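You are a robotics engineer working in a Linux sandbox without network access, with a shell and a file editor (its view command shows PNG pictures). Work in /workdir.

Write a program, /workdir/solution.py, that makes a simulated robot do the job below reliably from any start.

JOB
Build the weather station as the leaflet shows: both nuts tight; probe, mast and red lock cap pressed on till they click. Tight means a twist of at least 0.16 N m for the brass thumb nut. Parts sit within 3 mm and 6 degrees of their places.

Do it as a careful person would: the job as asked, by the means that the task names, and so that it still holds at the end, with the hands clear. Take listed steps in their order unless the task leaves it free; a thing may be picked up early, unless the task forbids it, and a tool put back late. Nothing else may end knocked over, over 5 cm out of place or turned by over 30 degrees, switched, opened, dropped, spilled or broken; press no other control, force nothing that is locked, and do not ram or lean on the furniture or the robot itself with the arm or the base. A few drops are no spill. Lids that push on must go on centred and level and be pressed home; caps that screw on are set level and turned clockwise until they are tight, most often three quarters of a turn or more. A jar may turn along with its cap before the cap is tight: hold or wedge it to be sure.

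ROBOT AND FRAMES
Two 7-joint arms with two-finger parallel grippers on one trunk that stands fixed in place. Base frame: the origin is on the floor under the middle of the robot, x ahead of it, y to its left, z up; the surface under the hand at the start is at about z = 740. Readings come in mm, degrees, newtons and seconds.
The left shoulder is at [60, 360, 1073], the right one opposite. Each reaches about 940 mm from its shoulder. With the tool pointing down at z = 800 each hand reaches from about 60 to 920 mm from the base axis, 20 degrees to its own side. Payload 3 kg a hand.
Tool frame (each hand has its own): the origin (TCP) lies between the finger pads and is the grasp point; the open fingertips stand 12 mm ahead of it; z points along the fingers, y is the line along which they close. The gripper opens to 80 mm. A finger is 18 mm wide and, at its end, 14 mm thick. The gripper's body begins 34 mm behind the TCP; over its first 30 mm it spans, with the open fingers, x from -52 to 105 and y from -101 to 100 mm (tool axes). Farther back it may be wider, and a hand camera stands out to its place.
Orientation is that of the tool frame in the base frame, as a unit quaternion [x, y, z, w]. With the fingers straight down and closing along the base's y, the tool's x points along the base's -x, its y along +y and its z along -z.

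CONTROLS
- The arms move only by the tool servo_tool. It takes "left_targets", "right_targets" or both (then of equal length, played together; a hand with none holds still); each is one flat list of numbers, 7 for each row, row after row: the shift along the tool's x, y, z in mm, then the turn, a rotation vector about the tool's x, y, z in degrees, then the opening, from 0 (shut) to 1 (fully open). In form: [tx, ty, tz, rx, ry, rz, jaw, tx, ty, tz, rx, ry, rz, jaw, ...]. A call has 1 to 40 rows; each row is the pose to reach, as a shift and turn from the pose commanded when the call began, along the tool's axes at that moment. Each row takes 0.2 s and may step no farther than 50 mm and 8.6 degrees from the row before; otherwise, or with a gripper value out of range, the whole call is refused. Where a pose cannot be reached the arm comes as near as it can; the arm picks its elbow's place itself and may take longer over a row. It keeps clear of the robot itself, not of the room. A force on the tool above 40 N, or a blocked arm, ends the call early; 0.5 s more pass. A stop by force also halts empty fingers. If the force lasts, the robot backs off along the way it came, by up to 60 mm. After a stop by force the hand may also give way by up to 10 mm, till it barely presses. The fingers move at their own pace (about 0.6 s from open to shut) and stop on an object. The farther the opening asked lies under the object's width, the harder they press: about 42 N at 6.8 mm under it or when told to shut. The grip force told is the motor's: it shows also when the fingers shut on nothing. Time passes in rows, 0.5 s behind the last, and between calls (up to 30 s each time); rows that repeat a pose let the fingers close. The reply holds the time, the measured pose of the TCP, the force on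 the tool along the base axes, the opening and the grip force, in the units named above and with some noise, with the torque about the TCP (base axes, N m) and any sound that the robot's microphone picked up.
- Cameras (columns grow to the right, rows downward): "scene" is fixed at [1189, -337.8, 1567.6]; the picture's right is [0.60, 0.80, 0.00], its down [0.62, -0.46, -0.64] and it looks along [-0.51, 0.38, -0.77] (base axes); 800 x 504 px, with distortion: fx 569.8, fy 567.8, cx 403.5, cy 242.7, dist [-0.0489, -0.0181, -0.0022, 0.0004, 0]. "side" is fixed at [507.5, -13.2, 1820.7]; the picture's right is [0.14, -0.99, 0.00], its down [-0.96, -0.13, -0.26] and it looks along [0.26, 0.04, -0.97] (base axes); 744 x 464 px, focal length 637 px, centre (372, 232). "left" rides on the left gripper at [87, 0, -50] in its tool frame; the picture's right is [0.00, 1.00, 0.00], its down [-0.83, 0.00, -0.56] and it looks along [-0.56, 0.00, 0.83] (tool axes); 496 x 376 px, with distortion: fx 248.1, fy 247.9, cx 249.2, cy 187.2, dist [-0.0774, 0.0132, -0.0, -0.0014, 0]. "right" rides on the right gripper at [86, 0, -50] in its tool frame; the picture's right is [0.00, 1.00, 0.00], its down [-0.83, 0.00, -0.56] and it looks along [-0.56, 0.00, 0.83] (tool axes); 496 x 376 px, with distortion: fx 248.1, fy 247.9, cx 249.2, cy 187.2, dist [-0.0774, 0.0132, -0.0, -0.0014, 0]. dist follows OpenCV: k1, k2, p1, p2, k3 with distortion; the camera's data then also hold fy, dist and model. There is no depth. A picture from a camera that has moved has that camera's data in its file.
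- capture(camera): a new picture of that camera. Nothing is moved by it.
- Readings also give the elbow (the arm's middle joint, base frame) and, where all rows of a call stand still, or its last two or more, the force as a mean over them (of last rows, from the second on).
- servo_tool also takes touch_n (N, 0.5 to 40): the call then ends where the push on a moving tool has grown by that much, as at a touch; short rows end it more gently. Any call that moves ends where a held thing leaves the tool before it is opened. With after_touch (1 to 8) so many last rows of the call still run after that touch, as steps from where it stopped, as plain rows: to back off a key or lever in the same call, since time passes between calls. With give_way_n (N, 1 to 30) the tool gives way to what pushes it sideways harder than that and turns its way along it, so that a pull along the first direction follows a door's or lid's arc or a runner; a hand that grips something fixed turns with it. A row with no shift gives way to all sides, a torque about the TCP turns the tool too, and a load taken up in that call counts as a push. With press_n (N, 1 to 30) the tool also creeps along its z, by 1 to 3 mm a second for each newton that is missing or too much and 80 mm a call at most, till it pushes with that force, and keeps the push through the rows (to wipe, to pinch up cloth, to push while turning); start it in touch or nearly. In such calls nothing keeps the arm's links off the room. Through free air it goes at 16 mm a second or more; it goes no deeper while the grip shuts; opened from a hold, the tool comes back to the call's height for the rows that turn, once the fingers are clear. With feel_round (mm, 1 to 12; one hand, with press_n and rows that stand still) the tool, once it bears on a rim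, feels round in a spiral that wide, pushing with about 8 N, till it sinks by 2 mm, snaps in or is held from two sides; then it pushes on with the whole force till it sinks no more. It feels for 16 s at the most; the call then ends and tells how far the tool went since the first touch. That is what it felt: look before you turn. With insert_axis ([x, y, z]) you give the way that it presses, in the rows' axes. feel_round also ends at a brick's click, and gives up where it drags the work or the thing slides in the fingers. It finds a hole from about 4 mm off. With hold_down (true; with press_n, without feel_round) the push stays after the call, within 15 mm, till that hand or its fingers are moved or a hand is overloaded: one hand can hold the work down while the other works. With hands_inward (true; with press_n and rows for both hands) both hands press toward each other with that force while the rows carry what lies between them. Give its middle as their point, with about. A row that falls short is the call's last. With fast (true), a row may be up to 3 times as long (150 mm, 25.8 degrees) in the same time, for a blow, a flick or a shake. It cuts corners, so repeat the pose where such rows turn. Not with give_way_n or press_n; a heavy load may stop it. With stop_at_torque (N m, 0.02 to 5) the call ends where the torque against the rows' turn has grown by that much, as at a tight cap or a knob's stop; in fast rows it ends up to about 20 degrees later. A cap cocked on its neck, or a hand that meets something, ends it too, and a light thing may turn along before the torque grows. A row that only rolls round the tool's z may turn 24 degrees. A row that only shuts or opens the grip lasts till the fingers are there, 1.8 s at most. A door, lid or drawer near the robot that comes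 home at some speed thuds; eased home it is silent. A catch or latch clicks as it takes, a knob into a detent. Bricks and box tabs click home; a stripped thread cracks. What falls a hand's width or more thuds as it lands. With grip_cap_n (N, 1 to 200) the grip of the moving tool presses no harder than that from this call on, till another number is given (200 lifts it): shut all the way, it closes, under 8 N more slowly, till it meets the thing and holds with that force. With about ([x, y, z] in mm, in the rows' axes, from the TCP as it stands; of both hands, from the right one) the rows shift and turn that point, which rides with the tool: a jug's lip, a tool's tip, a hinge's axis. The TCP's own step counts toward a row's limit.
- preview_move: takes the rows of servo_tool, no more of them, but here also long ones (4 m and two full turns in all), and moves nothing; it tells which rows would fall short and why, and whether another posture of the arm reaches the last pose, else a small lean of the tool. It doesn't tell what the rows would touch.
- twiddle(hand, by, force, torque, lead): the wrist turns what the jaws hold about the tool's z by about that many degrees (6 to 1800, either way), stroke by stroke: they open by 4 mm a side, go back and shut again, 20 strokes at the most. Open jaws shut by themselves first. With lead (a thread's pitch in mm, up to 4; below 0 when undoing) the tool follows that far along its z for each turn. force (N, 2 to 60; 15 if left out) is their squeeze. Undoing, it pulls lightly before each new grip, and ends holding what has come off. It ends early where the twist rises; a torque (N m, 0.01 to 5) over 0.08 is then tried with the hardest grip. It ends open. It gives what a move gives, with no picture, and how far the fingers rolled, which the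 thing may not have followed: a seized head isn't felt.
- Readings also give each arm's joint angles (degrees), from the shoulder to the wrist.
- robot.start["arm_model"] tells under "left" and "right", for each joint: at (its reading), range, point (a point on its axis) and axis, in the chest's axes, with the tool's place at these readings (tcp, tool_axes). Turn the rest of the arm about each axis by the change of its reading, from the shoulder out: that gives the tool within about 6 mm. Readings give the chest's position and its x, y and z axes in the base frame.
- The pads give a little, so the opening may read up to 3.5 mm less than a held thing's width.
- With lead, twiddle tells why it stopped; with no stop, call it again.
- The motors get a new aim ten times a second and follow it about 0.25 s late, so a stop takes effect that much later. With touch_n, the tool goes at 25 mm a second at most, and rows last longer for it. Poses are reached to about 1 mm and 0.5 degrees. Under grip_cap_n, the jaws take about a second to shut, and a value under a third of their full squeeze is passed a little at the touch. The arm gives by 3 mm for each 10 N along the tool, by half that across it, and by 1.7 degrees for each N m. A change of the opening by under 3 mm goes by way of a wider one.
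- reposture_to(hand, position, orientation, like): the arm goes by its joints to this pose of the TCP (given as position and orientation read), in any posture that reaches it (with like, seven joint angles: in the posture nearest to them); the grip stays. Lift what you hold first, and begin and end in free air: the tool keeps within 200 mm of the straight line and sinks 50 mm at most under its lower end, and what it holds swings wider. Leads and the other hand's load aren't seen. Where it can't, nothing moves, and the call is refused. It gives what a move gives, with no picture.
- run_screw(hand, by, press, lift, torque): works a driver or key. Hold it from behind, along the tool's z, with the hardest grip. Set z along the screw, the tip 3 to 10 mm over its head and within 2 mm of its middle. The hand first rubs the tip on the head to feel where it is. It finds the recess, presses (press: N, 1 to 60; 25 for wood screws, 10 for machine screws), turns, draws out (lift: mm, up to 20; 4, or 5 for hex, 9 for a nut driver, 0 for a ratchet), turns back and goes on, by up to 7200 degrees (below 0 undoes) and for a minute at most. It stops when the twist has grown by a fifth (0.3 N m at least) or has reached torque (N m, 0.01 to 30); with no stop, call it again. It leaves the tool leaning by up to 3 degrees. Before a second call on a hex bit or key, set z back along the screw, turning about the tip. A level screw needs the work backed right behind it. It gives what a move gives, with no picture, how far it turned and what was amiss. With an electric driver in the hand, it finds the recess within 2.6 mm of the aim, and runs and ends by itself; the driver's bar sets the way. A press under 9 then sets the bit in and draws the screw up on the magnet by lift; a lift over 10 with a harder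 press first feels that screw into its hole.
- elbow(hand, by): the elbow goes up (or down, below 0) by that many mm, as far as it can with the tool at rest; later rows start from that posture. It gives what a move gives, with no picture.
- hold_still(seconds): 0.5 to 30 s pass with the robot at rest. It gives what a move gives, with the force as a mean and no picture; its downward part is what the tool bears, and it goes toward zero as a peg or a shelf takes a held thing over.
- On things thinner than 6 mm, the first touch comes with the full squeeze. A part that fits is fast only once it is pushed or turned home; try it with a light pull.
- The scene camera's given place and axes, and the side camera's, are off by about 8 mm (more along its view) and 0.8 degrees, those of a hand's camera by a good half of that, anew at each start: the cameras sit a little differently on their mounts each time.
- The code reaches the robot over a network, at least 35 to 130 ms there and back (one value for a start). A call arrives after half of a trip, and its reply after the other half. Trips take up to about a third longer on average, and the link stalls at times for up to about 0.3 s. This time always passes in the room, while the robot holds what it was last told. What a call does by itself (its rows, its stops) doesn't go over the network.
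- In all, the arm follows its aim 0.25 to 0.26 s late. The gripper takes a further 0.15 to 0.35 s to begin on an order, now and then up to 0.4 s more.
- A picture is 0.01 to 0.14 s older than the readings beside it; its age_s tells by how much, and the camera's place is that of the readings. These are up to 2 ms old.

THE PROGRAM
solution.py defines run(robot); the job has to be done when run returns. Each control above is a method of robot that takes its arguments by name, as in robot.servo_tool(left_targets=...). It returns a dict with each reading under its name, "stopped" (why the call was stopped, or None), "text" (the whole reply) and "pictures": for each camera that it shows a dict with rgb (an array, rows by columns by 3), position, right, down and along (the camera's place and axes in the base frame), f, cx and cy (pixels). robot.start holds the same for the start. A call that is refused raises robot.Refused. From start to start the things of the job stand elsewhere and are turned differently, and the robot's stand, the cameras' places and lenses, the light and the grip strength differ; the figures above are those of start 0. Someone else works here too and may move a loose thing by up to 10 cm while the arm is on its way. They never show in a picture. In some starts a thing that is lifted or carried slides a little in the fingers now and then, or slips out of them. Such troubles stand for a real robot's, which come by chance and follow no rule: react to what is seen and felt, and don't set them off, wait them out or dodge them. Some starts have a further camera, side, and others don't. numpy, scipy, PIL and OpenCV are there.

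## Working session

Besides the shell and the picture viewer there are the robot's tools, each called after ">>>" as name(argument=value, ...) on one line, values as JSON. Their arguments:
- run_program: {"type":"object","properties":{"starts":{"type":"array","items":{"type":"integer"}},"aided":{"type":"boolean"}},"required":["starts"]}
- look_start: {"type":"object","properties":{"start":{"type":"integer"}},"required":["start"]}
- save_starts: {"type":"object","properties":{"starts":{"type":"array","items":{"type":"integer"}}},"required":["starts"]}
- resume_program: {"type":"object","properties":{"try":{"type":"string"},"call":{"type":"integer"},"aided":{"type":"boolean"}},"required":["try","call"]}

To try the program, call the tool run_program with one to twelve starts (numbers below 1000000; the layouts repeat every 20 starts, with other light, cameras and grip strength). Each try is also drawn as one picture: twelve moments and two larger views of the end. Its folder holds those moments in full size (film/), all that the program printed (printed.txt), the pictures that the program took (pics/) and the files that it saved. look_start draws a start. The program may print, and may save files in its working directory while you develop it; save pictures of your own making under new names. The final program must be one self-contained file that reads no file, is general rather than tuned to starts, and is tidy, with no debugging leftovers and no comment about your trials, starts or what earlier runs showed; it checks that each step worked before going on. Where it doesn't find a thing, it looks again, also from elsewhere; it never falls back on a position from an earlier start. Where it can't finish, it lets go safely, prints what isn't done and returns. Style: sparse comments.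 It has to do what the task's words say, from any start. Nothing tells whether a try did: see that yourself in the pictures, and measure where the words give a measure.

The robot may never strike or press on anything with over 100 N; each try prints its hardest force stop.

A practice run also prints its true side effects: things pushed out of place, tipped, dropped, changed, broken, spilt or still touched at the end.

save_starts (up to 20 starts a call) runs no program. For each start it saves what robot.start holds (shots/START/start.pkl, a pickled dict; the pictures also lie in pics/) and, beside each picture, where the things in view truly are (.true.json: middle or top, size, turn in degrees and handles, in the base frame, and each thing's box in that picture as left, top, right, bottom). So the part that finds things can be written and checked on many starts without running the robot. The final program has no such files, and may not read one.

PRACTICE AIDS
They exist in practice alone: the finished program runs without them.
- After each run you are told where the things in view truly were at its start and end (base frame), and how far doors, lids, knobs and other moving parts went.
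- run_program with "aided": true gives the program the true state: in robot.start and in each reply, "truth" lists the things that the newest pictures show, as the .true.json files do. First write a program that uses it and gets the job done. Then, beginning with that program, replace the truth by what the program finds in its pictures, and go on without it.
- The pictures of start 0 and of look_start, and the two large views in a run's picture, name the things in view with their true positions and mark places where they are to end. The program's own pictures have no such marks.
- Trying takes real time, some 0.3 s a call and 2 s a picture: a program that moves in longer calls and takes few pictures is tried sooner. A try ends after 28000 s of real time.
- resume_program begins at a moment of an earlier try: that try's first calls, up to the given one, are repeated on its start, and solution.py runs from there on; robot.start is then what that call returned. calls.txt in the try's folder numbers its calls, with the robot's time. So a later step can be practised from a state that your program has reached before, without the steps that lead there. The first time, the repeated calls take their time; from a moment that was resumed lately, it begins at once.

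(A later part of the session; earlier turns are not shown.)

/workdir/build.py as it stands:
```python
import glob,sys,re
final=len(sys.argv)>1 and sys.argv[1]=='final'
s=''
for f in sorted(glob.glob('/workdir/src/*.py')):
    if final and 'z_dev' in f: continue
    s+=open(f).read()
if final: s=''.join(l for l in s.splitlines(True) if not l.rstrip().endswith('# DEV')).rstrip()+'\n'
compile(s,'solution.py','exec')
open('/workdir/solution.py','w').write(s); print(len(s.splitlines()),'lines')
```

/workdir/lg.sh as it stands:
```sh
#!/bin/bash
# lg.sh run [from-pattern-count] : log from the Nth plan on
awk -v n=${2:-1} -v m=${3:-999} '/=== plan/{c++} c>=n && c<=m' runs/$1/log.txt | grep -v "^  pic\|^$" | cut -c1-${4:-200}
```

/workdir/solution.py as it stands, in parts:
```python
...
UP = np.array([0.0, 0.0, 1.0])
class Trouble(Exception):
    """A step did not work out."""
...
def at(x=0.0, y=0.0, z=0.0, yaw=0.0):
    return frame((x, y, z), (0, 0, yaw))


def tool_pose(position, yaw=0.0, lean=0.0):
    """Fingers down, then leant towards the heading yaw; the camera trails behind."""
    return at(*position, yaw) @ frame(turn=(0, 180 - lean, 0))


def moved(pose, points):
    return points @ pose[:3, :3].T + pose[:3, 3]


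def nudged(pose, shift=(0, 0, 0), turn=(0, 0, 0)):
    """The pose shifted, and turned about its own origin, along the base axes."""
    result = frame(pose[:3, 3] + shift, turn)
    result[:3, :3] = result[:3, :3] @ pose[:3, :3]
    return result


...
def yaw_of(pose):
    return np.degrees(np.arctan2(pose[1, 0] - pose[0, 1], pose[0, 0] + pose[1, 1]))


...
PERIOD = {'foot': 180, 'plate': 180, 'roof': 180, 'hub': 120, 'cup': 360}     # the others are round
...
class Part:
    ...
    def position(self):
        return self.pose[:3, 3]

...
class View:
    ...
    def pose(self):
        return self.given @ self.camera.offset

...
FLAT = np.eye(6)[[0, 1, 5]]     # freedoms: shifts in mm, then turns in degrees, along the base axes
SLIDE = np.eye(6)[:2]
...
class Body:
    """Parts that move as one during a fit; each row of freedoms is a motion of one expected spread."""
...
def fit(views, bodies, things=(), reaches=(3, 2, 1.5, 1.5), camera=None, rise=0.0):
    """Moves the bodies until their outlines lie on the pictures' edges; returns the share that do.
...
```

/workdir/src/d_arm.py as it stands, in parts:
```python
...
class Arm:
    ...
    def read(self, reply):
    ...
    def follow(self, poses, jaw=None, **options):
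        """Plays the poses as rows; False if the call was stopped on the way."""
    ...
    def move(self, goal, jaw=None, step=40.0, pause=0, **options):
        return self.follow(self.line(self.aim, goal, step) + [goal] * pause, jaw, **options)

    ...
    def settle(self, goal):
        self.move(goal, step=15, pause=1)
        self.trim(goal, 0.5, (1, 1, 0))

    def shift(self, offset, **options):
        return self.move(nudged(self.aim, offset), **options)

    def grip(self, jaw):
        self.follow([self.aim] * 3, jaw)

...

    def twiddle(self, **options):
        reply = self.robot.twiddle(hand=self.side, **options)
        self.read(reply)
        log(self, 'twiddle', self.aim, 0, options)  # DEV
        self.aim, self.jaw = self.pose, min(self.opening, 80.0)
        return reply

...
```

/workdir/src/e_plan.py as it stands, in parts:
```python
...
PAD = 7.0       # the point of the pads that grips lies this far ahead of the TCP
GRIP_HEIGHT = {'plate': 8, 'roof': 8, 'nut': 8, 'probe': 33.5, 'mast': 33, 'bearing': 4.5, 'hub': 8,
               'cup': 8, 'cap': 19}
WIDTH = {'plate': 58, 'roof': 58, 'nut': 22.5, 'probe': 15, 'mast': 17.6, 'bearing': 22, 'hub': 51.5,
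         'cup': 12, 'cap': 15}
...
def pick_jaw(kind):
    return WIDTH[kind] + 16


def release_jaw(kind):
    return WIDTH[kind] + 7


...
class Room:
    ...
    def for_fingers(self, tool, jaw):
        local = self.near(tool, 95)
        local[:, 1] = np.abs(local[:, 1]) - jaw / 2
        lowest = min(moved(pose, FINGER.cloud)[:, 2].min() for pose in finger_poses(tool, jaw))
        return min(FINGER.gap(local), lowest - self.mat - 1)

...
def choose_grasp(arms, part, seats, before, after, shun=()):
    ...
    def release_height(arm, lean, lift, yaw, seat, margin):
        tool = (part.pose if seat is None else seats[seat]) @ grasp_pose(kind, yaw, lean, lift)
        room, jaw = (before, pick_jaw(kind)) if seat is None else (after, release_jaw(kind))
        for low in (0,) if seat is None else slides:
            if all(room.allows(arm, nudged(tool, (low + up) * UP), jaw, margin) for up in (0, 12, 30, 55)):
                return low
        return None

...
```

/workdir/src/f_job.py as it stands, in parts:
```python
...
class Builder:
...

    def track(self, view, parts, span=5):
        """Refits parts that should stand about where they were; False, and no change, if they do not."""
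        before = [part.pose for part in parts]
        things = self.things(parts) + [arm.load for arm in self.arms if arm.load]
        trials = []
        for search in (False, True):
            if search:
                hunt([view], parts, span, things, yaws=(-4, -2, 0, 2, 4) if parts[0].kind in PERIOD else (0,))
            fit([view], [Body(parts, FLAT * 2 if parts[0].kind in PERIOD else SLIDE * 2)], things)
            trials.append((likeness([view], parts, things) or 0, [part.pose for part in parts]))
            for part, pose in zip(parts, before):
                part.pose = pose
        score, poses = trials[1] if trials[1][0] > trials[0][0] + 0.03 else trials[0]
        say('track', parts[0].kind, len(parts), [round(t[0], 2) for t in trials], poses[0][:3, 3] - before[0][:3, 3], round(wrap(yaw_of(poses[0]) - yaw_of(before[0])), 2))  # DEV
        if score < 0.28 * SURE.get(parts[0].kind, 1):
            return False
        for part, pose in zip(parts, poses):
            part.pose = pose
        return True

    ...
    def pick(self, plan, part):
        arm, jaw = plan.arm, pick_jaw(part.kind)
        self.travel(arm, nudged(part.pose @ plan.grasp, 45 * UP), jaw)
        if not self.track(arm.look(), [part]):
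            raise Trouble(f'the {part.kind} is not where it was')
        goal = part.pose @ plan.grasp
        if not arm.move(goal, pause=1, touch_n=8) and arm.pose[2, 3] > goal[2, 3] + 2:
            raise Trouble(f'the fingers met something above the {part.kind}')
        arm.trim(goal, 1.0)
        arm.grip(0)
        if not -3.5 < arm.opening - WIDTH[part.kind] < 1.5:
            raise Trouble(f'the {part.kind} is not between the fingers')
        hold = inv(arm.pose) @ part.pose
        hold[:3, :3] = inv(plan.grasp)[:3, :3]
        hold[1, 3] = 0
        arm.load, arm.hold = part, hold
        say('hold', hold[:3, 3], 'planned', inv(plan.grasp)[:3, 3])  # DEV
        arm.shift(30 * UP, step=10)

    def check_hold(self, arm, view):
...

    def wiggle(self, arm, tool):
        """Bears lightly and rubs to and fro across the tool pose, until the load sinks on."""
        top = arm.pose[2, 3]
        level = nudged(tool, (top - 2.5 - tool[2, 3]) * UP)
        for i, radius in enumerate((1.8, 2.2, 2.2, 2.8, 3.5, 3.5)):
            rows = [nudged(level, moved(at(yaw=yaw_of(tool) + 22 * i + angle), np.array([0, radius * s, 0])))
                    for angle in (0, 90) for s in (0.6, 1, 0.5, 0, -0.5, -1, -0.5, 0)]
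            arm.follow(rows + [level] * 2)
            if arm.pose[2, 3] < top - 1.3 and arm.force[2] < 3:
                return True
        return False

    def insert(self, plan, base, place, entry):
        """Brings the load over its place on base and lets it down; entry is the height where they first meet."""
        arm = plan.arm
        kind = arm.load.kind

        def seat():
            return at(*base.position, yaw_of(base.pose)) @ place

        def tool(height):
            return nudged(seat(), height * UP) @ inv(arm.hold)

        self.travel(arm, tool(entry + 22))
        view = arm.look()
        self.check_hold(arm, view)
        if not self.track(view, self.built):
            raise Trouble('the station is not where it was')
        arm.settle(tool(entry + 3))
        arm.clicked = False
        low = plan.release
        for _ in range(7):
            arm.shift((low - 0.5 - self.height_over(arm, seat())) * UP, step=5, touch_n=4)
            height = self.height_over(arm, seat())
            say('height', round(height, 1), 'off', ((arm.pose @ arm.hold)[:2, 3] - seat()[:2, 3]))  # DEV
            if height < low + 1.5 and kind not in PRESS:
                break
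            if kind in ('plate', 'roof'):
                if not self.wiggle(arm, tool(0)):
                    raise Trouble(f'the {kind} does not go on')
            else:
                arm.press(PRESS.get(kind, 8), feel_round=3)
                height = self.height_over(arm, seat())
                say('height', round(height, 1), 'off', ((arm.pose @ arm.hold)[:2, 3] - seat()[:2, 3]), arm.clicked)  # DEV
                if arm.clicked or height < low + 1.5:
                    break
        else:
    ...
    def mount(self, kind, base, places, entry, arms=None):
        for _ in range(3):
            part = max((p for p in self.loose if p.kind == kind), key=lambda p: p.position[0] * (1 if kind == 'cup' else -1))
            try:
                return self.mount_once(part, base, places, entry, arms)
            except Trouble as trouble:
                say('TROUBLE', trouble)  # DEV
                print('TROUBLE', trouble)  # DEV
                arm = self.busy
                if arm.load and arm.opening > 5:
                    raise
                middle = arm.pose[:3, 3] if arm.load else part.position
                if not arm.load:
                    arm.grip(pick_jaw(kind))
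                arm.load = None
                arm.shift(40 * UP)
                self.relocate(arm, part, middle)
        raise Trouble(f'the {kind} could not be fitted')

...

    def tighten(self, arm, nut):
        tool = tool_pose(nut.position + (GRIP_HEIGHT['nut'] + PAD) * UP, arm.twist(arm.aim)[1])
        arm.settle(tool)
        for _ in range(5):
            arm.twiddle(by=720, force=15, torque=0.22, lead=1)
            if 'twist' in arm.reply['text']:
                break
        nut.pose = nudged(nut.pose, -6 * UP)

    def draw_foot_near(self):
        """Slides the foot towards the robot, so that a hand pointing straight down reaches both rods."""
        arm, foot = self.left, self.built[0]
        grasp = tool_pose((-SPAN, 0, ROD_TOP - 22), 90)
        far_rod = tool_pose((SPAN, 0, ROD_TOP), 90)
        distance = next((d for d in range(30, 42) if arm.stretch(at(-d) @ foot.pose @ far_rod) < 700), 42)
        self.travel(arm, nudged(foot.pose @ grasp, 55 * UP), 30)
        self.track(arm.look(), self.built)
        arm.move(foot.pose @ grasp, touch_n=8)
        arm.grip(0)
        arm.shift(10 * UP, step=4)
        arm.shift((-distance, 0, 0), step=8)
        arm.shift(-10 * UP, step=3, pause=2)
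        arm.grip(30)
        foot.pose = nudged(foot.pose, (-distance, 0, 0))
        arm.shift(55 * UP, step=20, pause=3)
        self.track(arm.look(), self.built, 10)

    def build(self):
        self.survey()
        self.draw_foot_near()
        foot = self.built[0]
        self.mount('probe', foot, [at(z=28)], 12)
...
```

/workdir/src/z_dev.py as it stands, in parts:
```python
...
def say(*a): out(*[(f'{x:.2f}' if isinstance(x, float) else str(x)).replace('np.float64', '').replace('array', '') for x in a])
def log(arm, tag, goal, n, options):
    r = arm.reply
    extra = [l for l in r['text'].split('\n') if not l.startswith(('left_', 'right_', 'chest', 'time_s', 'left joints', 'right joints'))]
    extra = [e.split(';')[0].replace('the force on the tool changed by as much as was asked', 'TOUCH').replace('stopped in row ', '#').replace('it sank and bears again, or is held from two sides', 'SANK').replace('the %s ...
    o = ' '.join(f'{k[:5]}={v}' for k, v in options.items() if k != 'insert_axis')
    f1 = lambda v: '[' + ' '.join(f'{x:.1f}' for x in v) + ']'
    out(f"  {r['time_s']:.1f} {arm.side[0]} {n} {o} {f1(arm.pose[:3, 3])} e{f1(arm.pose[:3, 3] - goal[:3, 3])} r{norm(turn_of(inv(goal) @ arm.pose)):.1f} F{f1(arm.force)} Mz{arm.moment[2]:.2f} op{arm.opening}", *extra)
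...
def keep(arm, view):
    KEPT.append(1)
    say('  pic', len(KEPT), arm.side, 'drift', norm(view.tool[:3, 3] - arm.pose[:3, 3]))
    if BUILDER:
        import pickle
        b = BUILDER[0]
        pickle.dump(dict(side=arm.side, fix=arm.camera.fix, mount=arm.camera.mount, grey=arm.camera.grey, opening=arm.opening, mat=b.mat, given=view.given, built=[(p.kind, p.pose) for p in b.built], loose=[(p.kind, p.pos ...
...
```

```bash
cd /workdir && ./lg.sh 014_start1 11 99 220 | grep -v "^hold"
```

```text
=== plan mast right lean 12 yaw 28 seat 0 spin -75 release 0 grip [-1.26 -0.73 44.35]
  1013.9 l 19  [481.5 390.1 1020.4] e[1.5 0.1 0.4] r0.2 F[0.1 0.2 0.7] Mz-0.01 op35.0
  1019.0 r 20  [841.7 -150.2 847.7] e[1.6 0.4 -1.5] r0.3 F[-0.2 -0.3 -0.2] Mz-0.02 op33.8
track mast 1 [(0.52), (0.52)] [-0.4   0.02  0.  ] 0.00
  1021.7 r 3 touch=8 [842.1 -152.6 804.3] e[2.4 -2.0 0.1] r0.3 F[-0.5 -1.3 1.0] Mz-0.01 op33.8
  1022.6 r 2  [840.5 -150.7 804.4] e[2.7 -1.8 0.3] r0.3 F[0.0 0.3 0.1] Mz-0.02 op33.8
  1024.2 r 3  [840.5 -150.8 804.5] e[2.7 -1.9 0.4] r0.3 F[-0.4 -0.2 -0.2] Mz0.03 op16.9
  1025.5 r 4  [839.6 -151.1 833.9] e[1.8 -2.2 -0.2] r0.4 F[0.1 -0.3 -0.8] Mz0.01 op16.9
  1029.9 r 18  [759.0 42.5 951.2] e[4.5 -1.2 0.3] r0.5 F[-1.2 0.2 0.1] Mz0.01 op16.9
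  1030.9 r 2  [753.2 43.8 951.2] e[-1.3 0.1 0.3] r0.2 F[-1.4 0.6 -0.4] Mz0.00 op16.9
check_hold [(0.65), (0.64), (0.59)] [-1.37  0.86 -0.64] [-1.7  -0.4   0.38]
track foot 10 [(0.47), (0.48)] [ 0.97 -1.41  0.  ] -0.22
  1033.3 r 3  [752.9 42.7 931.3] e[-1.6 0.7 0.3] r0.2 F[0.2 1.4 0.2] Mz0.03 op16.9
  1034.3 r 2  [753.5 42.4 931.5] e[-2.2 1.0 0.5] r0.2 F[0.2 0.6 -0.3] Mz0.03 op16.9
  1035.2 r 2  [754.4 41.7 931.2] e[-2.1 0.6 0.2] r0.2 F[0.2 -1.0 0.5] Mz0.02 op16.9
  1036.3 r 3 touch=4 [754.5 41.9 928.6] e[-2.0 0.8 11.3] r0.2 F[0.0 0.2 -0.2] Mz0.02 op16.9 #3: TOUCH
height 10.60 off [-0.03 -0.  ]
  1040.7 r 5 press=20 feel_=3 [755.9 43.4 917.7] e[-0.6 2.3 -10.9] r1.0 F[-0.2 -1.1 1.4] Mz0.01 op16.7 went: [0.5, 1.5, -10.6] heard: snap #5: SANK
height -0.30 off [1.58 2.15] True
  1042.3 r 3  [755.9 43.4 917.7] e[0.0 0.0 0.0] r0.0 F[0.5 1.5 0.6] Mz0.02 op24.8
  1044.0 r 6  [755.4 43.1 966.2] e[-0.5 -0.3 -1.5] r0.0 F[-0.6 -0.5 0.4] Mz-0.05 op24.8
track foot 11 [(0.46), (0.46)] [ 0.12 -0.6   0.  ] -0.10
placed mast 0.53 [ -0.73   0.65 126.04] 0.20 105.20
=== plan bearing right lean 6 yaw 43 seat 0 spin -15 release 0 grip [-0.52 -0.52 11.46]
  1049.4 r 13  [760.7 -83.7 808.5] e[0.7 1.6 -1.8] r0.3 F[-0.6 -0.3 -0.1] Mz0.02 op37.8
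track bearing 1 [(0.4), (0.4)] [ 0.59 -0.    0.  ] 0.00
  1052.1 r 3 touch=8 [761.2 -86.3 763.8] e[0.6 -1.0 -1.5] r0.3 F[0.5 0.8 -0.2] Mz0.01 op37.8
  1053.0 r 2  [761.6 -85.4 765.8] e[1.4 -0.9 -0.7] r0.3 F[-0.4 0.0 -0.2] Mz-0.02 op37.8
  1054.0 r 2  [760.1 -85.9 765.9] e[0.7 -1.5 -0.3] r0.3 F[0.5 0.3 0.1] Mz-0.01 op37.8
  1055.2 r 3  [760.0 -85.0 768.2] e[0.6 -0.6 2.0] r0.5 F[0.0 -0.6 1.8] Mz0.03 op20.9 stops so far: 1, the hardest at 40 N #1: the force on the tool passed its limit at 40 N (the readings are from after the stop)
  1056.5 r 4  [759.7 -84.3 797.9] e[-0.3 0.7 -0.3] r0.0 F[0.4 0.4 0.4] Mz0.01 op20.9 stops so far: 1, the hardest at 40 N
  1060.8 r 18  [755.1 45.3 981.8] e[-0.9 2.9 1.6] r0.2 F[-0.3 0.2 0.2] Mz0.00 op20.9 stops so far: 1, the hardest at 40 N
check_hold [(0.57), (0.55), (0.54)] [ 2.85 -0.14  0.32] [ 0.1  -0.51 -0.01]
track foot 11 [(0.43), (0.43)] [-0.11 -0.13  0.  ] 0.09
  1063.2 r 3  [757.4 46.2 961.2] e[-0.5 1.8 -0.6] r0.5 F[0.6 0.5 -1.0] Mz-0.02 op20.9 stops so far: 1, the hardest at 40 N
  1064.2 r 2  [757.9 45.0 961.5] e[-0.5 2.1 -0.3] r0.5 F[-0.2 0.0 0.0] Mz-0.02 op20.9 stops so far: 1, the hardest at 40 N
  1065.1 r 2  [758.9 44.5 961.3] e[0.5 2.1 -0.5] r0.5 F[0.6 0.4 -0.8] Mz0.00 op20.9 stops so far: 1, the hardest at 40 N
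  1066.1 r 2  [757.4 44.1 961.5] e[-0.2 1.8 -0.3] r0.5 F[-0.7 -0.1 -0.7] Mz-0.02 op20.9 stops so far: 1, the hardest at 40 N
  1067.2 r 7 touch=4 [758.5 43.5 957.3] e[0.9 1.2 27.1] r0.5 F[-0.5 0.3 0.9] Mz0.01 op20.9 stops so far: 1, the hardest at 40 N #3: TOUCH
height 27.00 off [ 0.67 -0.89]
  1070.4 r 5 press=8 feel_=3 [759.0 44.8 949.4] e[1.4 2.5 -7.9] r0.5 F[0.2 0.9 2.0] Mz0.00 op20.9 went: [0.3, 1.3, -7.8] stops so far: 1, the hardest at 40 N #5: SANK
height 19.00 off [1.18 0.46] False
  1071.4 r 4 touch=4 [759.0 44.9 949.4] e[0.0 0.1 19.5] r0.2 F[-0.1 0.2 0.9] Mz-0.01 op20.9 stops so far: 1, the hardest at 40 N #2: TOUCH
height 19.00 off [1.15 0.57]
  1075.3 r 5 press=8 feel_=3 [759.3 46.2 929.2] e[0.3 1.4 -20.0] r0.2 F[0.6 -0.3 1.0] Mz0.03 op20.9 went: [0.4, 1.4, -20.2] stops so far: 1, the hardest at 40 N #5: SANK
height -1.10 off [1.43 1.83] False
  1076.8 r 3  [759.3 46.2 929.2] e[0.0 0.0 0.0] r0.0 F[-0.7 -0.2 0.2] Mz0.00 op29.0 stops so far: 1, the hardest at 40 N
  1078.6 r 6  [761.3 45.8 978.8] e[2.0 -0.4 -0.4] r0.0 F[0.2 -1.1 -0.5] Mz0.00 op29.0 stops so far: 1, the hardest at 40 N
track foot 12 [(0.4), (0.4)] [0.01 0.2  0.  ] 0.27
placed bearing 0.46 [ -0.73   0.66 167.37] 0.10 90.20
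=== plan hub right lean 6 yaw 30 seat 0 spin 120 release 0 grip [-0.73  0.   16.46]
  1084.6 r 15  [755.1 -158.1 807.6] e[0.1 2.4 -1.7] r0.2 F[-0.2 -0.5 0.0] Mz-0.04 op67.7 stops so far: 1, the hardest at 40 N
track hub 1 [(0.7), (0.7)] [ 0.05 -0.29  0.  ] 0.09
  1087.3 r 3 touch=8 [755.4 -159.3 763.8] e[0.3 1.5 -0.5] r0.2 F[-0.7 0.0 0.1] Mz0.03 op67.7 stops so far: 1, the hardest at 40 N
  1088.2 r 2  [755.0 -160.3 763.9] e[0.1 1.7 -0.8] r0.2 F[0.6 -0.1 -0.4] Mz0.01 op67.7 stops so far: 1, the hardest at 40 N
  1089.8 r 3  [755.0 -160.3 763.9] e[0.1 1.7 -0.8] r0.2 F[-0.1 -0.1 0.5] Mz0.01 op51.0 stops so far: 1, the hardest at 40 N
  1091.1 r 4  [755.6 -161.8 794.1] e[0.7 0.2 -0.6] r0.2 F[0.3 -0.3 0.7] Mz-0.03 op51.0 stops so far: 1, the hardest at 40 N
  1095.8 r 20  [755.9 41.3 978.8] e[-0.3 -1.6 -3.1] r0.2 F[0.3 -0.4 0.8] Mz0.02 op51.0 stops so far: 1, the hardest at 40 N
check_hold [(0.63), (0.61), (0.58)] [-1.04 -0.3   0.14] [ 0.55  0.56 -0.22]
track foot 12 [(0.45), (0.45)] [ 0.1  -0.26  0.  ] -0.28
  1098.4 r 3  [755.6 41.0 961.5] e[0.5 -1.1 -1.5] r0.2 F[-0.2 -0.6 -1.0] Mz0.00 op51.0 stops so far: 1, the hardest at 40 N
  1099.3 r 2  [755.0 42.9 961.9] e[0.2 -0.1 -1.1] r0.2 F[-0.6 -0.2 -0.4] Mz0.04 op51.0 stops so far: 1, the hardest at 40 N
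  1100.4 r 2  [755.8 42.2 962.7] e[0.9 -0.2 -0.3] r0.2 F[-0.3 0.8 -1.2] Mz-0.03 op51.0 stops so far: 1, the hardest at 40 N
  1101.3 r 2  [754.2 42.1 962.4] e[-0.1 -0.2 -0.6] r0.2 F[-0.6 -0.6 -0.1] Mz0.01 op51.0 stops so far: 1, the hardest at 40 N
  1102.9 r 5 touch=4 [755.3 43.1 939.1] e[1.0 0.8 0.6] r0.2 F[2.4 0.3 -0.5] Mz0.02 op51.0 stops so far: 1, the hardest at 40 N
height 0.60 off [0.15 0.93]
  1104.6 r 3  [755.0 43.3 939.0] e[0.7 1.0 0.5] r0.2 F[-0.2 -0.3 -0.5] Mz0.02 op57.9 stops so far: 1, the hardest at 40 N
  1106.4 r 6  [753.9 42.2 989.5] e[-0.4 -0.1 1.0] r0.2 F[0.3 -0.3 0.2] Mz0.03 op57.9 stops so far: 1, the hardest at 40 N
track foot 13 [(0.46), (0.46)] [-0.43  0.    0.  ] -0.26
placed hub 0.57 [ -0.81   0.64 174.24] 1.00 120.10
=== plan cup right lean 12 yaw 90 seat 2 spin 0 release 0 grip [ 1.46 -0.   16.35]
  1112.9 r 20  [840.1 -259.7 828.3] e[-0.9 2.4 1.2] r0.3 F[0.3 -0.2 -0.1] Mz0.01 op28.0 stops so far: 1, the hardest at 40 N
track cup 1 [(0.42), (0.42)] [-0.46 -0.55 -0.  ] 0.16
  1115.7 r 3 touch=8 [840.8 -262.6 781.9] e[0.3 0.0 -0.2] r0.2 F[-0.1 -0.6 -0.1] Mz0.00 op28.0 stops so far: 1, the hardest at 40 N
  1117.2 r 3  [840.4 -262.4 782.0] e[-0.1 0.2 -0.1] r0.2 F[-2.6 1.1 1.3] Mz0.02 op11.1 stops so far: 1, the hardest at 40 N
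  1118.6 r 4  [840.9 -262.8 812.1] e[0.4 -0.2 -0.0] r0.2 F[0.2 -0.4 -0.1] Mz0.05 op11.1 stops so far: 1, the hardest at 40 N
  1123.6 r 22  [757.5 23.1 980.1] e[1.3 -0.8 -2.2] r0.3 F[1.1 -0.7 0.4] Mz0.01 op11.1 stops so far: 1, the hardest at 40 N
check_hold [(0.54), (0.44), (0.45)] [-1.   -0.15 -0.02] [-0.73  0.91 -0.09]
track foot 13 [(0.49), (0.49)] [0.77 0.45 0.  ] -0.43
  1126.3 r 3  [757.1 22.4 961.5] e[0.7 -0.7 -1.5] r0.3 F[0.0 -0.6 -0.5] Mz-0.01 op11.1 stops so far: 1, the hardest at 40 N
  1127.2 r 2  [756.5 24.2 961.3] e[0.6 0.5 -1.7] r0.3 F[0.0 0.1 -0.4] Mz-0.03 op11.1 stops so far: 1, the hardest at 40 N
  1128.2 r 2  [756.5 24.2 961.3] e[0.7 1.4 -1.7] r0.3 F[-0.4 0.6 -0.7] Mz0.01 op11.1 stops so far: 1, the hardest at 40 N
  1129.1 r 2  [757.3 22.9 962.5] e[1.6 1.0 -0.5] r0.3 F[-0.6 -0.1 0.1] Mz-0.03 op11.1 stops so far: 1, the hardest at 40 N
  1130.6 r 3 touch=4 [756.4 22.9 950.7] e[0.7 1.0 0.7] r0.2 F[0.6 -0.8 0.3] Mz0.04 op11.1 stops so far: 1, the hardest at 40 N #3: TOUCH
height 0.70 off [-0.01 -0.23]
  1132.2 r 3  [756.5 22.5 949.7] e[0.8 0.6 -0.9] r0.2 F[-0.4 0.5 0.0] Mz-0.02 op19.4 stops so far: 1, the hardest at 40 N
  1133.9 r 6  [754.9 21.8 999.6] e[-0.8 -0.1 -1.0] r0.2 F[-1.0 0.6 -0.4] Mz0.01 op19.4 stops so far: 1, the hardest at 40 N
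track foot 14 [(0.35), (0.31)] [-0.01 -0.03  0.  ] -0.12
placed cup 0.20 [ 17.28   1.87 186.18] 0.30 -1.30
=== plan cup right lean 12 yaw -90 seat 0 spin 0 release 0 grip [-1.46  0.   16.35]
  1140.8 r 20  [754.3 -179.5 1001.7] e[-1.5 1.1 1.1] r0.2 F[0.6 0.7 0.1] Mz-0.01 op28.0 stops so far: 1, the hardest at 40 N
  1144.4 r 15  [759.5 -259.0 829.8] e[3.7 0.3 2.6] r0.3 F[-0.2 0.2 0.0] Mz0.00 op28.0 stops so far: 1, the hardest at 40 N
  1145.3 r 2  [754.3 -258.8 827.1] e[-1.5 0.5 -0.1] r0.4 F[-1.0 0.3 0.0] Mz-0.01 op28.0 stops so far: 1, the hardest at 40 N
track cup 1 [(0.39), (0.42)] [-0.3  -1.09 -0.  ] 0.39
  1148.0 r 3 touch=8 [752.4 -259.1 781.0] e[-3.1 1.3 -1.2] r0.4 F[-1.1 0.7 -0.5] Mz0.02 op28.0 stops so far: 1, the hardest at 40 N
  1149.0 r 2  [754.5 -261.3 781.2] e[-3.5 0.2 -2.0] r0.4 F[-0.4 0.3 0.3] Mz0.01 op28.0 stops so far: 1, the hardest at 40 N
  1149.9 r 2  [755.8 -260.5 781.6] e[-3.1 0.3 -2.5] r0.2 F[-0.3 0.8 0.1] Mz0.00 op28.0 stops so far: 1, the hardest at 40 N
  1151.5 r 3  [755.4 -260.6 781.6] e[-3.5 0.2 -2.5] r0.4 F[-3.0 -0.8 0.2] Mz0.03 op11.5 stops so far: 1, the hardest at 40 N
  1152.8 r 4  [755.5 -260.9 810.2] e[-3.4 -0.1 -3.9] r0.4 F[0.0 0.1 -0.8] Mz-0.04 op11.5 stops so far: 1, the hardest at 40 N
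  1159.8 r 30  [772.2 53.7 981.9] e[0.7 2.3 0.1] r0.5 F[-0.1 -0.3 -0.5] Mz0.00 op11.5 stops so far: 1, the hardest at 40 N
check_hold [(0.52), (0.49), (0.39)] [-0.68 -0.12  0.56] [ 0.2  -0.99 -0.33]
track foot 14 [(0.39), (0.39)] [-0.26 -0.2   0.  ] 0.88
  1162.5 r 3  [769.7 52.7 964.9] e[-1.0 1.5 1.7] r0.3 F[0.2 0.5 0.0] Mz0.02 op11.5 stops so far: 1, the hardest at 40 N
  1163.4 r 2  [771.3 50.3 964.7] e[-0.1 0.3 1.5] r0.3 F[0.2 -0.1 0.2] Mz-0.01 op11.5 stops so far: 1, the hardest at 40 N
  1164.4 r 2  [770.8 50.6 964.4] e[-0.1 -0.1 1.2] r0.3 F[-0.5 0.5 -0.4] Mz0.01 op11.5 stops so far: 1, the hardest at 40 N
  1165.3 r 2  [770.8 50.6 964.4] e[-0.0 -0.6 1.2] r0.3 F[-0.5 0.0 0.4] Mz-0.03 op11.5 stops so far: 1, the hardest at 40 N
  1166.5 r 3 touch=4 [770.8 51.7 950.1] e[-0.0 0.5 1.5] r0.3 F[1.8 0.3 1.0] Mz0.00 op11.5 stops so far: 1, the hardest at 40 N
height -0.10 off [0.18 0.52]
  1168.0 r 3  [770.6 51.7 949.1] e[-0.2 0.5 0.5] r0.3 F[-0.5 0.5 0.5] Mz0.01 op19.4 stops so far: 1, the hardest at 40 N
  1169.8 r 6  [771.0 50.6 999.5] e[0.2 -0.6 0.9] r0.3 F[0.2 0.1 0.2] Mz0.00 op19.4 stops so far: 1, the hardest at 40 N
track foot 15 [(0.34), (0.34)] [-0.04 -0.02  0.  ] -0.06
placed cup 0.29 [ -8.98  17.05 186.15] 0.80 119.30
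=== plan cup right lean 6 yaw 90 seat 0 spin 0 release 0 grip [ 0.73 -0.   14.96]
  1176.2 r 19  [664.5 -262.2 822.4] e[-6.3 0.2 -3.4] r0.2 F[1.4 -0.9 0.0] Mz-0.03 op28.2 stops so far: 1, the hardest at 40 N
  1177.2 r 2  [672.4 -264.2 826.8] e[1.6 -1.8 1.0] r0.1 F[-0.1 0.4 -0.9] Mz0.00 op28.2 stops so far: 1, the hardest at 40 N
track cup 1 [(0.4), (0.4)] [-0.22  0.42 -0.  ] -0.00
  1179.9 r 3 touch=8 [676.0 -261.3 783.7] e[5.4 0.7 2.9] r0.2 F[0.1 -0.7 0.4] Mz0.02 op28.2 stops so far: 1, the hardest at 40 N
  1180.9 r 2  [672.5 -261.9 781.7] e[0.8 -0.1 0.3] r0.0 F[-0.1 -0.5 0.6] Mz0.00 op28.2 stops so far: 1, the hardest at 40 N
  1181.8 r 2  [670.8 -261.4 781.5] e[0.7 0.5 0.9] r0.0 F[0.4 0.6 -0.8] Mz0.01 op28.2 stops so far: 1, the hardest at 40 N
  1183.3 r 3  [670.4 -261.4 781.6] e[0.3 0.5 1.0] r0.2 F[-2.2 0.7 0.7] Mz0.02 op11.4 stops so far: 1, the hardest at 40 N
  1184.7 r 4  [670.1 -262.5 811.8] e[-0.0 -0.6 1.2] r0.0 F[0.2 -0.4 -0.1] Mz0.00 op11.4 stops so far: 1, the hardest at 40 N
  1191.6 r 30  [741.9 52.5 981.1] e[0.6 0.3 -0.8] r0.5 F[0.0 -0.3 -0.3] Mz0.02 op11.4 stops so far: 1, the hardest at 40 N
check_hold [(0.53), (0.36), (0.35)] [-1.39 -0.22  0.23] [-0.22  0.24 -0.04]
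track foot 15 [(0.43), (0.43)] [-0.52  0.44  0.  ] -0.46
  1194.5 r 3  [740.7 53.7 962.5] e[0.9 -0.0 -0.4] r0.6 F[0.4 -0.6 -0.5] Mz0.06 op11.4 stops so far: 1, the hardest at 40 N
  1195.4 r 2  [739.6 54.3 962.6] e[0.6 0.6 -0.3] r0.6 F[0.4 0.2 -0.5] Mz0.02 op11.4 stops so far: 1, the hardest at 40 N
  1196.4 r 2  [739.6 54.3 962.5] e[0.5 1.1 -0.4] r0.6 F[-0.2 0.3 0.0] Mz-0.01 op11.4 stops so far: 1, the hardest at 40 N
  1197.3 r 2  [739.5 53.1 962.5] e[0.3 0.3 -0.4] r0.6 F[-0.2 0.5 -0.1] Mz0.02 op11.4 stops so far: 1, the hardest at 40 N
  1198.8 r 3 touch=4 [739.5 52.8 950.0] e[0.3 0.0 0.1] r0.6 F[0.7 -0.7 0.8] Mz0.01 op11.4 stops so far: 1, the hardest at 40 N #3: TOUCH
height 0.10 off [-0.24 -1.  ]
  1200.3 r 3  [739.2 53.2 949.6] e[-0.0 0.4 -0.5] r0.3 F[-0.2 0.1 -0.5] Mz0.01 op19.6 stops so far: 1, the hardest at 40 N
  1202.1 r 6  [739.5 52.9 1000.7] e[0.3 0.1 0.6] r0.3 F[0.3 1.0 0.7] Mz-0.02 op19.6 stops so far: 1, the hardest at 40 N
track foot 16 [(0.37), (0.37)] [ 0.34 -0.3   0.  ] 0.29
placed cup 0.50 [ -9.39 -15.09 185.75] 0.20 -119.20
=== plan cap left lean 0 yaw -25 seat 0 spin -30 release 0 grip [-0.   0.  27.5]
  1209.9 r 19  [482.8 -391.5 1020.9] e[2.8 -1.5 0.9] r0.3 F[-0.2 0.3 0.0] Mz-0.01 op19.6 stops so far: 1, the hardest at 40 N
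  1215.3 l 23  [665.2 -113.4 822.1] e[-0.2 -3.3 1.7] r0.2 F[-0.4 -0.8 -0.6] Mz0.03 op30.8 stops so far: 1, the hardest at 40 N
track cap 1 [(0.67), (0.67)] [-0.5   0.57  0.  ] 0.00
  1218.0 l 3 touch=8 [665.3 -111.3 777.4] e[0.4 -1.7 2.0] r0.2 F[0.5 0.8 -0.2] Mz-0.02 op30.8 stops so far: 1, the hardest at 40 N
  1218.9 l 2  [664.6 -109.7 775.3] e[-0.1 -1.5 1.6] r0.2 F[-0.3 -0.3 -0.3] Mz0.01 op30.8 stops so far: 1, the hardest at 40 N
  1220.5 l 3  [664.7 -109.7 775.3] e[0.0 -1.5 1.6] r0.2 F[-0.5 -0.3 -0.6] Mz0.00 op13.8 stops so far: 1, the hardest at 40 N
  1221.8 l 4  [663.8 -111.1 803.8] e[-0.9 -2.9 0.1] r0.2 F[0.1 0.8 0.1] Mz0.05 op13.8 stops so far: 1, the hardest at 40 N
  1226.3 l 19  [757.2 41.5 993.1] e[0.7 -1.9 -0.2] r0.4 F[0.1 1.0 0.7] Mz0.00 op13.8 stops so far: 1, the hardest at 40 N
check_hold [(0.63), (0.62), (0.57)] [-1.94  0.37  1.65] [-0.03 -0.31  0.  ]
track foot 16 [(0.3), (0.33)] [-0.91  1.23  0.  ] -0.08
  1229.2 l 3  [753.9 44.6 975.7] e[-0.1 -1.0 -0.3] r0.3 F[-0.3 -0.5 -1.1] Mz-0.04 op13.8 stops so far: 1, the hardest at 40 N
  1230.1 l 2  [754.5 45.4 975.6] e[0.3 -1.0 -0.4] r0.3 F[0.5 -1.0 -0.7] Mz-0.02 op13.8 stops so far: 1, the hardest at 40 N
  1231.1 l 2  [754.4 45.3 975.6] e[0.6 -1.3 -0.4] r0.3 F[0.6 -0.5 0.4] Mz0.03 op13.8 stops so far: 1, the hardest at 40 N
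  1232.4 l 3 touch=4 [754.8 43.9 968.5] e[1.0 -2.7 4.6] r0.5 F[2.1 -0.8 -0.8] Mz0.00 op13.8 stops so far: 1, the hardest at 40 N #3: TOUCH
height 4.50 off [ 0.95 -1.8 ]
  1240.0 l 5 press=20 feel_=3 [755.2 43.7 963.7] e[1.4 -2.9 -4.8] r0.6 F[-0.4 -0.3 1.0] Mz0.02 op13.7 went: [0.3, 0.1, -1.1] heard: snap stops so far: 1, the hardest at 40 N #5: SANK
height -0.30 off [ 0.94 -1.77] True
  1241.5 l 3  [755.2 43.7 963.7] e[0.0 0.0 0.0] r0.1 F[0.3 -0.6 -0.5] Mz-0.02 op22.0 stops so far: 1, the hardest at 40 N
  1243.3 l 6  [756.4 43.2 1012.6] e[1.2 -0.5 -1.1] r0.0 F[0.5 0.7 0.2] Mz0.00 op22.0 stops so far: 1, the hardest at 40 N
track foot 17 [(0.33), (0.33)] [0.08 0.07 0.  ] -0.27
placed cap 0.45 [  0.41   1.18 187.21] 0.10 75.20
  1249.1 l 17  [480.2 392.0 1016.2] e[0.2 2.0 -3.8] r0.4 F[-0.2 -0.2 -0.1] Mz0.05 op22.0 stops so far: 1, the hardest at 40 N
  1250.0 l 2  [480.8 390.0 1021.4] e[0.8 0.0 1.4] r0.4 F[-0.4 0.6 -0.1] Mz-0.02 op22.0 stops so far: 1, the hardest at 40 N
  1252.2 r 8  [482.9 -391.2 1021.0] e[2.9 -1.2 1.0] r0.3 F[0.1 0.0 0.7] Mz-0.01 op19.6 stops so far: 1, the hardest at 40 N
```

```bash
cd /workdir && sed -i 's/^    o = /    extra = [e for e in extra if not e.startswith("stops so far")]\n    o = /' src/z_dev.py; sed -i 's/grep -v "^  pic\\|^$"/grep -v "^  pic\\|^$\\|^hold" | sed "s,stops so far: [0-9]*. the hardest at [0-9]* N,,"/' lg.sh; ./lg.sh 014_start2 7 | head -22;  echo; ./lg.sh 014_start5 8 8; echo; ./lg.sh 014_start19 2; grep -h "track\|reloc" runs/014_start1/log.txt | grep -B1 -A1 reloc; cat runs/014_start1/pics/0[23]*left.json | head -c 900
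```

```text
=== plan roof left lean 0 yaw -90 seat 0 spin -180 release 0 grip [ 0. -0. 15.]
  302.1 l 17  [845.4 382.5 808.9] e[0.5 1.6 0.6] r0.3 F[0.0 0.1 -0.3] Mz0.02 op74.0
track roof 1 [(0.77), (0.77)] [ 0.09 -0.47  0.  ] 0.07
  305.0 l 3 touch=8 [845.8 381.5 763.8] e[0.8 1.1 0.5] r0.3 F[0.3 -0.5 0.1] Mz0.02 op74.0
  306.0 l 2  [845.4 380.7 762.9] e[1.1 1.2 -0.0] r0.3 F[-0.3 -0.3 -0.7] Mz-0.02 op74.0
  308.2 l 3  [845.4 380.8 762.9] e[1.1 1.3 -0.0] r0.3 F[-0.1 -0.3 0.0] Mz0.00 op57.2
  309.7 l 4  [845.3 381.6 792.7] e[1.0 2.1 -0.2] r0.3 F[0.4 0.2 -0.4] Mz0.03 op57.2
  315.1 l 23  [754.2 44.8 924.0] e[0.1 1.7 0.1] r0.3 F[0.2 0.8 -1.1] Mz0.00 op57.2
check_hold [(0.72), (0.69), (0.4)] [-0.55  0.61  0.36] [-0.03  0.23 -0.12]
track foot 7 [(0.46), (0.43)] [-1.24 -0.01  0.  ] -1.80
  317.6 l 3  [752.4 45.3 905.6] e[0.1 1.6 0.3] r0.5 F[-0.1 -0.5 -0.7] Mz0.00 op57.2
  318.6 l 2  [752.7 44.2 905.3] e[0.5 1.8 0.0] r0.4 F[0.4 1.1 -0.5] Mz0.00 op57.2
  319.8 l 2  [752.0 43.4 905.0] e[0.2 1.4 -0.3] r0.4 F[0.2 -0.2 -0.9] Mz0.03 op57.2
  321.1 l 6 touch=4 [752.5 43.7 900.7] e[0.7 1.7 22.7] r0.4 F[0.4 0.6 -0.3] Mz0.00 op57.2 #3: TOUCH
height 22.40 off [0.3  0.06]
  325.5 l 18  [752.9 44.4 900.0] e[0.6 0.7 1.8] r0.6 F[1.1 -0.3 3.9] Mz0.04 op57.2
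  329.8 l 18  [753.7 44.4 899.4] e[1.4 0.7 1.2] r0.5 F[2.4 -0.7 1.5] Mz0.09 op57.2
  330.9 l 5 touch=4 [753.5 44.2 898.7] e[1.2 0.5 22.1] r0.4 F[3.7 -1.9 -1.1] Mz0.18 op57.2 #2: TOUCH
height 20.40 off [1.28 0.5 ]
  335.2 l 18  [753.1 44.2 897.2] e[0.8 0.5 1.0] r0.4 F[3.4 -3.3 -0.1] Mz0.18 op57.2
  336.6 l 4 touch=4 [753.1 43.9 888.7] e[0.8 0.2 11.9] r0.4 F[3.0 -2.7 -0.1] Mz0.14 op57.2 #4: TOUCH
height 10.40 off [0.88 0.2 ]

=== plan nut left lean 6 yaw -45 seat 0 spin 105 release 0 grip [-0.52  0.52 16.46]
  373.1 l 16  [670.0 65.2 809.3] e[1.1 0.2 -0.5] r0.3 F[0.4 -0.2 -1.1] Mz-0.01 op38.3 
track nut 1 [(0.57), (0.57)] [ 0.05 -0.04  0.  ] 0.00
  375.8 l 3 touch=8 [670.2 65.9 764.1] e[1.3 0.9 -0.7] r0.3 F[0.0 0.4 0.7] Mz0.01 op38.3 
  376.9 l 2  [669.1 64.2 764.5] e[1.2 -0.1 -0.9] r0.3 F[0.5 0.4 0.4] Mz-0.01 op38.3 
  378.4 l 3  [669.0 64.2 764.3] e[1.1 -0.1 -1.1] r0.3 F[0.5 -0.3 -0.1] Mz-0.02 op22.1 
  379.8 l 4  [668.1 64.5 794.9] e[0.2 0.2 -0.5] r0.3 F[0.0 -1.3 -0.1] Mz-0.02 op22.1 
  383.2 l 14  [754.7 72.7 924.3] e[-1.2 -0.6 -1.0] r0.2 F[-0.2 0.3 -0.6] Mz-0.01 op22.1 
check_hold [(0.57), (0.54), (0.47)] [-1.28  0.02  1.49] [-0.1  -0.22  0.02]
track foot 8 [0, 0] [-0.54 -0.14  0.  ] 0.13
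TROUBLE the station is not where it was

=== plan plate left lean 0 yaw -90 seat 0 spin -180 release 54 grip [ 0. -0. 15.]
  135.5 r 22  [480.1 -389.1 1022.2] e[0.1 0.9 2.2] r0.2 F[0.0 0.0 1.0] Mz-0.01 op21.8
  141.0 l 21  [668.6 373.4 808.1] e[-0.3 0.7 0.1] r0.3 F[-0.3 0.1 -0.5] Mz0.02 op74.1
track plate 1 [(0.81), (0.81)] [0.13 0.19 0.  ] 0.01
  143.8 l 3 touch=8 [668.9 373.8 762.7] e[-0.1 1.0 -0.3] r0.3 F[-0.4 -0.2 0.3] Mz-0.02 op74.1
  144.7 l 2  [669.6 373.2 762.4] e[0.4 1.1 -0.8] r0.3 F[-0.1 0.6 0.7] Mz0.01 op74.1
  146.6 l 3  [669.5 373.1 762.3] e[0.3 1.0 -0.9] r0.3 F[-0.2 0.9 0.6] Mz0.00 op56.6
  148.0 l 4  [669.8 373.3 792.0] e[0.6 1.2 -1.2] r0.2 F[0.1 -0.7 -0.4] Mz0.02 op56.6
  152.9 l 23  [756.4 36.2 921.5] e[0.3 0.7 -1.8] r0.3 F[1.2 -0.3 -0.2] Mz0.01 op8.4 #22: the held thing left the tool
TROUBLE the left hand was stopped on its way
track plate 1 [(-0.02), (-0.01)] [ 0. -0.  0.] -0.00
relocate plate [755.22 380.46 747.86] [((0.79), ([673.7, 364.8, 747.9]))]
track plate 1 [(0.79), (0.79)] [0.21 0.51 0.  ] 0.03
{"position": [698.2, 81.0, 970.9], "right": [-0.0013, 1.0, -0.002], "down": [0.8233, 0.0022, 0.5676], "along": [0.5676, -0.0009, -0.8233], "f": 248.1, "cx": 249.2, "cy": 187.2, "fy": 247.9, "dist": [-0.0774, 0.0132, -0.0, -0.0014, 0], "model": "radial", "age_s": 0.033}
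```

```bash
cd /workdir && ./lg.sh 014_start5 7 7; cat runs/014_start19/calls.txt | tail -3; ls runs/014_start19/film
```

```text
=== plan roof left lean 0 yaw -90 seat 0 spin -180 release 0 grip [ 0. -0. 15.]
  345.0 l 17  [848.0 370.2 808.9] e[0.1 -0.1 0.5] r0.3 F[0.2 -0.7 1.0] Mz0.01 op73.9 
track roof 1 [(0.71), (0.71)] [ 0.23 -0.01  0.  ] 0.15
  347.7 l 3 touch=8 [848.3 369.9 763.9] e[0.2 -0.4 0.5] r0.1 F[0.2 0.5 0.4] Mz0.04 op73.9 
  349.2 l 3  [848.3 369.9 763.9] e[0.2 -0.4 0.5] r0.1 F[0.5 0.5 0.4] Mz0.00 op57.4 
  351.3 l 4  [848.3 369.4 794.6] e[0.2 -0.9 1.2] r0.2 F[-1.0 0.2 -0.9] Mz0.01 op0.0  #4: the held thing left the tool
  356.7 l 23  [755.6 30.6 923.0] e[-0.1 -0.2 -1.9] r0.2 F[-0.6 -0.8 -0.2] Mz0.01 op0.0 
check_hold [0.0, -0.03, -0.06] [ 1.62 -0.23  0.41] [ 0.02  0.27 -0.11]
track foot 7 [(0.45), (0.45)] [0.34 0.06 0.  ] 0.11
  358.9 l 3  [757.0 31.8 904.9] e[1.0 1.0 -1.0] r0.2 F[-0.4 0.0 0.1] Mz-0.01 op0.0 
  359.9 l 2  [755.2 30.2 904.9] e[-0.0 0.1 -1.0] r0.2 F[0.3 -0.3 -0.1] Mz0.02 op0.0 
  360.8 l 2  [755.9 30.3 905.8] e[0.0 -0.3 -0.1] r0.2 F[0.3 0.8 -0.6] Mz0.01 op0.0 
  361.8 l 2  [756.0 30.4 905.6] e[0.0 -0.6 -0.3] r0.2 F[-0.2 0.1 0.4] Mz0.00 op0.0 
  363.5 l 6 touch=4 [756.4 31.1 879.0] e[0.4 0.1 0.3] r0.2 F[0.5 -0.9 -1.5] Mz-0.01 op0.0 
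height 0.10 off [0.42 0.27]
  365.2 l 3  [756.6 31.2 878.4] e[0.6 0.2 -0.3] r0.2 F[0.0 0.4 -0.4] Mz-0.01 op65.6 
  367.0 l 6  [756.2 30.7 927.2] e[0.2 -0.3 -1.5] r0.2 F[-1.0 -0.3 0.0] Mz0.01 op65.6 
track foot 8 [0, 0] [-0.07 -0.18  0.  ] -0.01
placed roof 0 [  0.28  -0.06 114.92] 0.40 179.60
54 146.6 s servo_tool
55 148.0 s servo_tool
56 152.9 s servo_tool
00_0s.png
01_19s.png
02_36s.png
03_44s.png
04_61s.png
05_77s.png
06_89s.png
07_107s.png
08_121s.png
09_128s.png
10_144s.png
11_153s.png
```

```bash
cd /workdir && python3 - <<'E'
p='src/d_arm.py'; s=open(p).read()
a=s.index("    def twiddle("); 
s=s[:a]+'''    def roll(self, angle, step=24.0, **options):
        """Turns clockwise about the fingers' axis."""
        count = int(abs(angle) / (step - 0.1)) + 1
        return self.follow([self.aim @ at(yaw=angle * (i + 1) / count) for i in range(count)], **options)

    def rest_a_moment(self, seconds=0.5):
        """Holds still, which also gives the force as a mean; returns how far the hand still went."""
        before = self.pose[:3, 3]
        self.read(self.robot.hold_still(seconds=seconds))
        log(self, 'still', self.aim, 0, {})  # DEV
        return norm(self.pose[:3, 3] - before)

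    def look(self):
        for _ in range(4):
            if self.rest_a_moment() < 0.25:
                break
        view = View(self.robot.capture(camera=self.side)['pictures'][self.side], self.camera, self.opening)
        keep(self, view)  # DEV
        self.pose = view.tool
        return view
'''
open(p,'w').write(s)

p='src/e_plan.py'; s=open(p).read()
s=s.replace('''        room, jaw = (before, pick_jaw(kind)) if seat is None else (after, release_jaw(kind))
''','''        room, jaw = (before, pick_jaw(kind)) if seat is None else (after, release_jaw(kind))
        if seat is None and after.for_fingers(tool, WIDTH[kind]) < 1.5:
            return None
''')
open(p,'w').write(s)

p='src/f_job.py'; s=open(p).read()
s=s.replace('''    def track(self, view, parts, span=5):''','''    def track(self, view, parts, span=5, steady=False):''')
s=s.replace('''            fit([view], [Body(parts, FLAT * 2 if parts[0].kind in PERIOD else SLIDE * 2)], things)
''','''            turns = parts[0].kind in PERIOD and (search or not steady)
            fit([view], [Body(parts, FLAT * 2 if turns else SLIDE * 2)], things)
''')
s=s.replace("trials[1][0] > trials[0][0] + 0.03 else","trials[1][0] > trials[0][0] + (0.1 if steady else 0.03) else")
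s=s.replace("if not self.track(view, self.built):\n            raise Trouble('the station is not","if not self.track(view, self.built, steady=True):\n            raise Trouble('the station is not")
s=s.replace("        arm.shift(30 * UP, step=10)\n","""        if not arm.shift(30 * UP, step=10):
            raise Trouble(f'the {part.kind} did not come up')
""")
a=s.index("    def wiggle("); b=s.index("    def insert(")
s=s[:a]+'''    def wiggle(self, arm):
        """Bears lightly and rubs the load to and fro until it sinks on, easing away from whatever pushes it aside."""
        top = arm.pose[2, 3]
        centre = arm.pose
        for i, radius in enumerate((1.8, 1.8, 2.5, 2.5, 3.5, 3.5, 2.5, 2.5)):
            arm.move(nudged(centre, (top + 0.5 - centre[2, 3]) * UP), pause=1)
            arm.rest_a_moment()
            side, twist = arm.force * [1, 1, 0], arm.moment[2]
            if norm(side) > 1.5:
                centre = nudged(centre, arm.pose[:3, 3] - centre[:3, 3] + 0.7 * side / norm(side))
                radius = 1.8
            if abs(twist) > 0.05:
                centre = nudged(centre, turn=(0.4 * np.sign(twist) + 1.7 * twist) * UP)
            level = nudged(centre, (top - 2.5 - centre[2, 3]) * UP)
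            rows = [nudged(level, moved(at(yaw=yaw_of(centre) + 34 * i + angle), np.array([0, radius * s, 0])))
                    for angle in (0, 90) for s in (0.6, 1, 0.5, 0, -0.5, -1, -0.5, 0)]
            arm.follow(rows + [level] * 2)
            if arm.pose[2, 3] < top - 1.3 and arm.force[2] < 3:
                return True
        return False

'''+s[b:]
s=s.replace("self.wiggle(arm, tool(0))","self.wiggle(arm)")
a=s.index("    def tighten("); b=s.index("    def draw_foot_near(")
s=s[:a]+'''    def tighten(self, arm, nut):
        roll, heading = arm.twist(arm.aim)
        centre = nut.position + (GRIP_HEIGHT['nut'] + PAD) * UP
        arm.move(tool_pose(centre, heading), 30)
        arm.roll(roll - 120)
        for stroke in range(16):
            arm.settle(tool_pose(centre, heading - roll + 120))
            arm.grip(19)
            free = arm.roll(239, stop_at_torque=0.1)
            arm.rest_a_moment()
            turned = heading - roll + 120 - arm.twist(arm.pose)[1]
            say('stroke', stroke, turned, free)  # DEV
            centre[2] -= turned / 360
            if not free:
                arm.grip(0)
                for torque in (0.1, 0.15, 0.2):
                    arm.roll(20, 2, stop_at_torque=torque)
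                    arm.rest_a_moment()
                    say('tight', torque, heading - roll + 120 - arm.twist(arm.pose)[1])  # DEV
                    if arm.moment[2] > 0.22:
                        break
                if arm.stopped or arm.moment[2] > 0.15:
                    break
            arm.grip(30)
            arm.roll(arm.twist(arm.aim)[0] - 120)
            if centre[2] < nut.position[2] + GRIP_HEIGHT['nut'] + PAD - 7.5:
                centre[2] += turned / 360
        arm.grip(30)
        nut.pose = nudged(nut.pose, -6 * UP)

'''+s[b:]
s=s.replace("if arm.load and arm.opening > 5:","if arm.load and arm.opening > WIDTH[kind] - 5 and 'left the tool' not in arm.stopped:")
open(p,'w').write(s)
p='src/z_dev.py'; s=open(p).read()
s=s.replace("    o = ' '.join(","    extra = [e for e in extra if not e.startswith(('held still', 'the force is'))]\n    o = ' '.join(")
open(p,'w').write(s)
E
python3 build.py; grep -n "hold_still" runs/00[2-9]*/solution.py | head -3
```

```text
1267 lines
runs/003_start1/solution.py:34:        s.read(s.robot.hold_still(seconds=t)); s.show('wait')
runs/004_start1/solution.py:34:        s.read(s.robot.hold_still(seconds=t)); s.show('wait')
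runs/005_start0/solution.py:34:        s.read(s.robot.hold_still(seconds=t)); s.show('wait')
```

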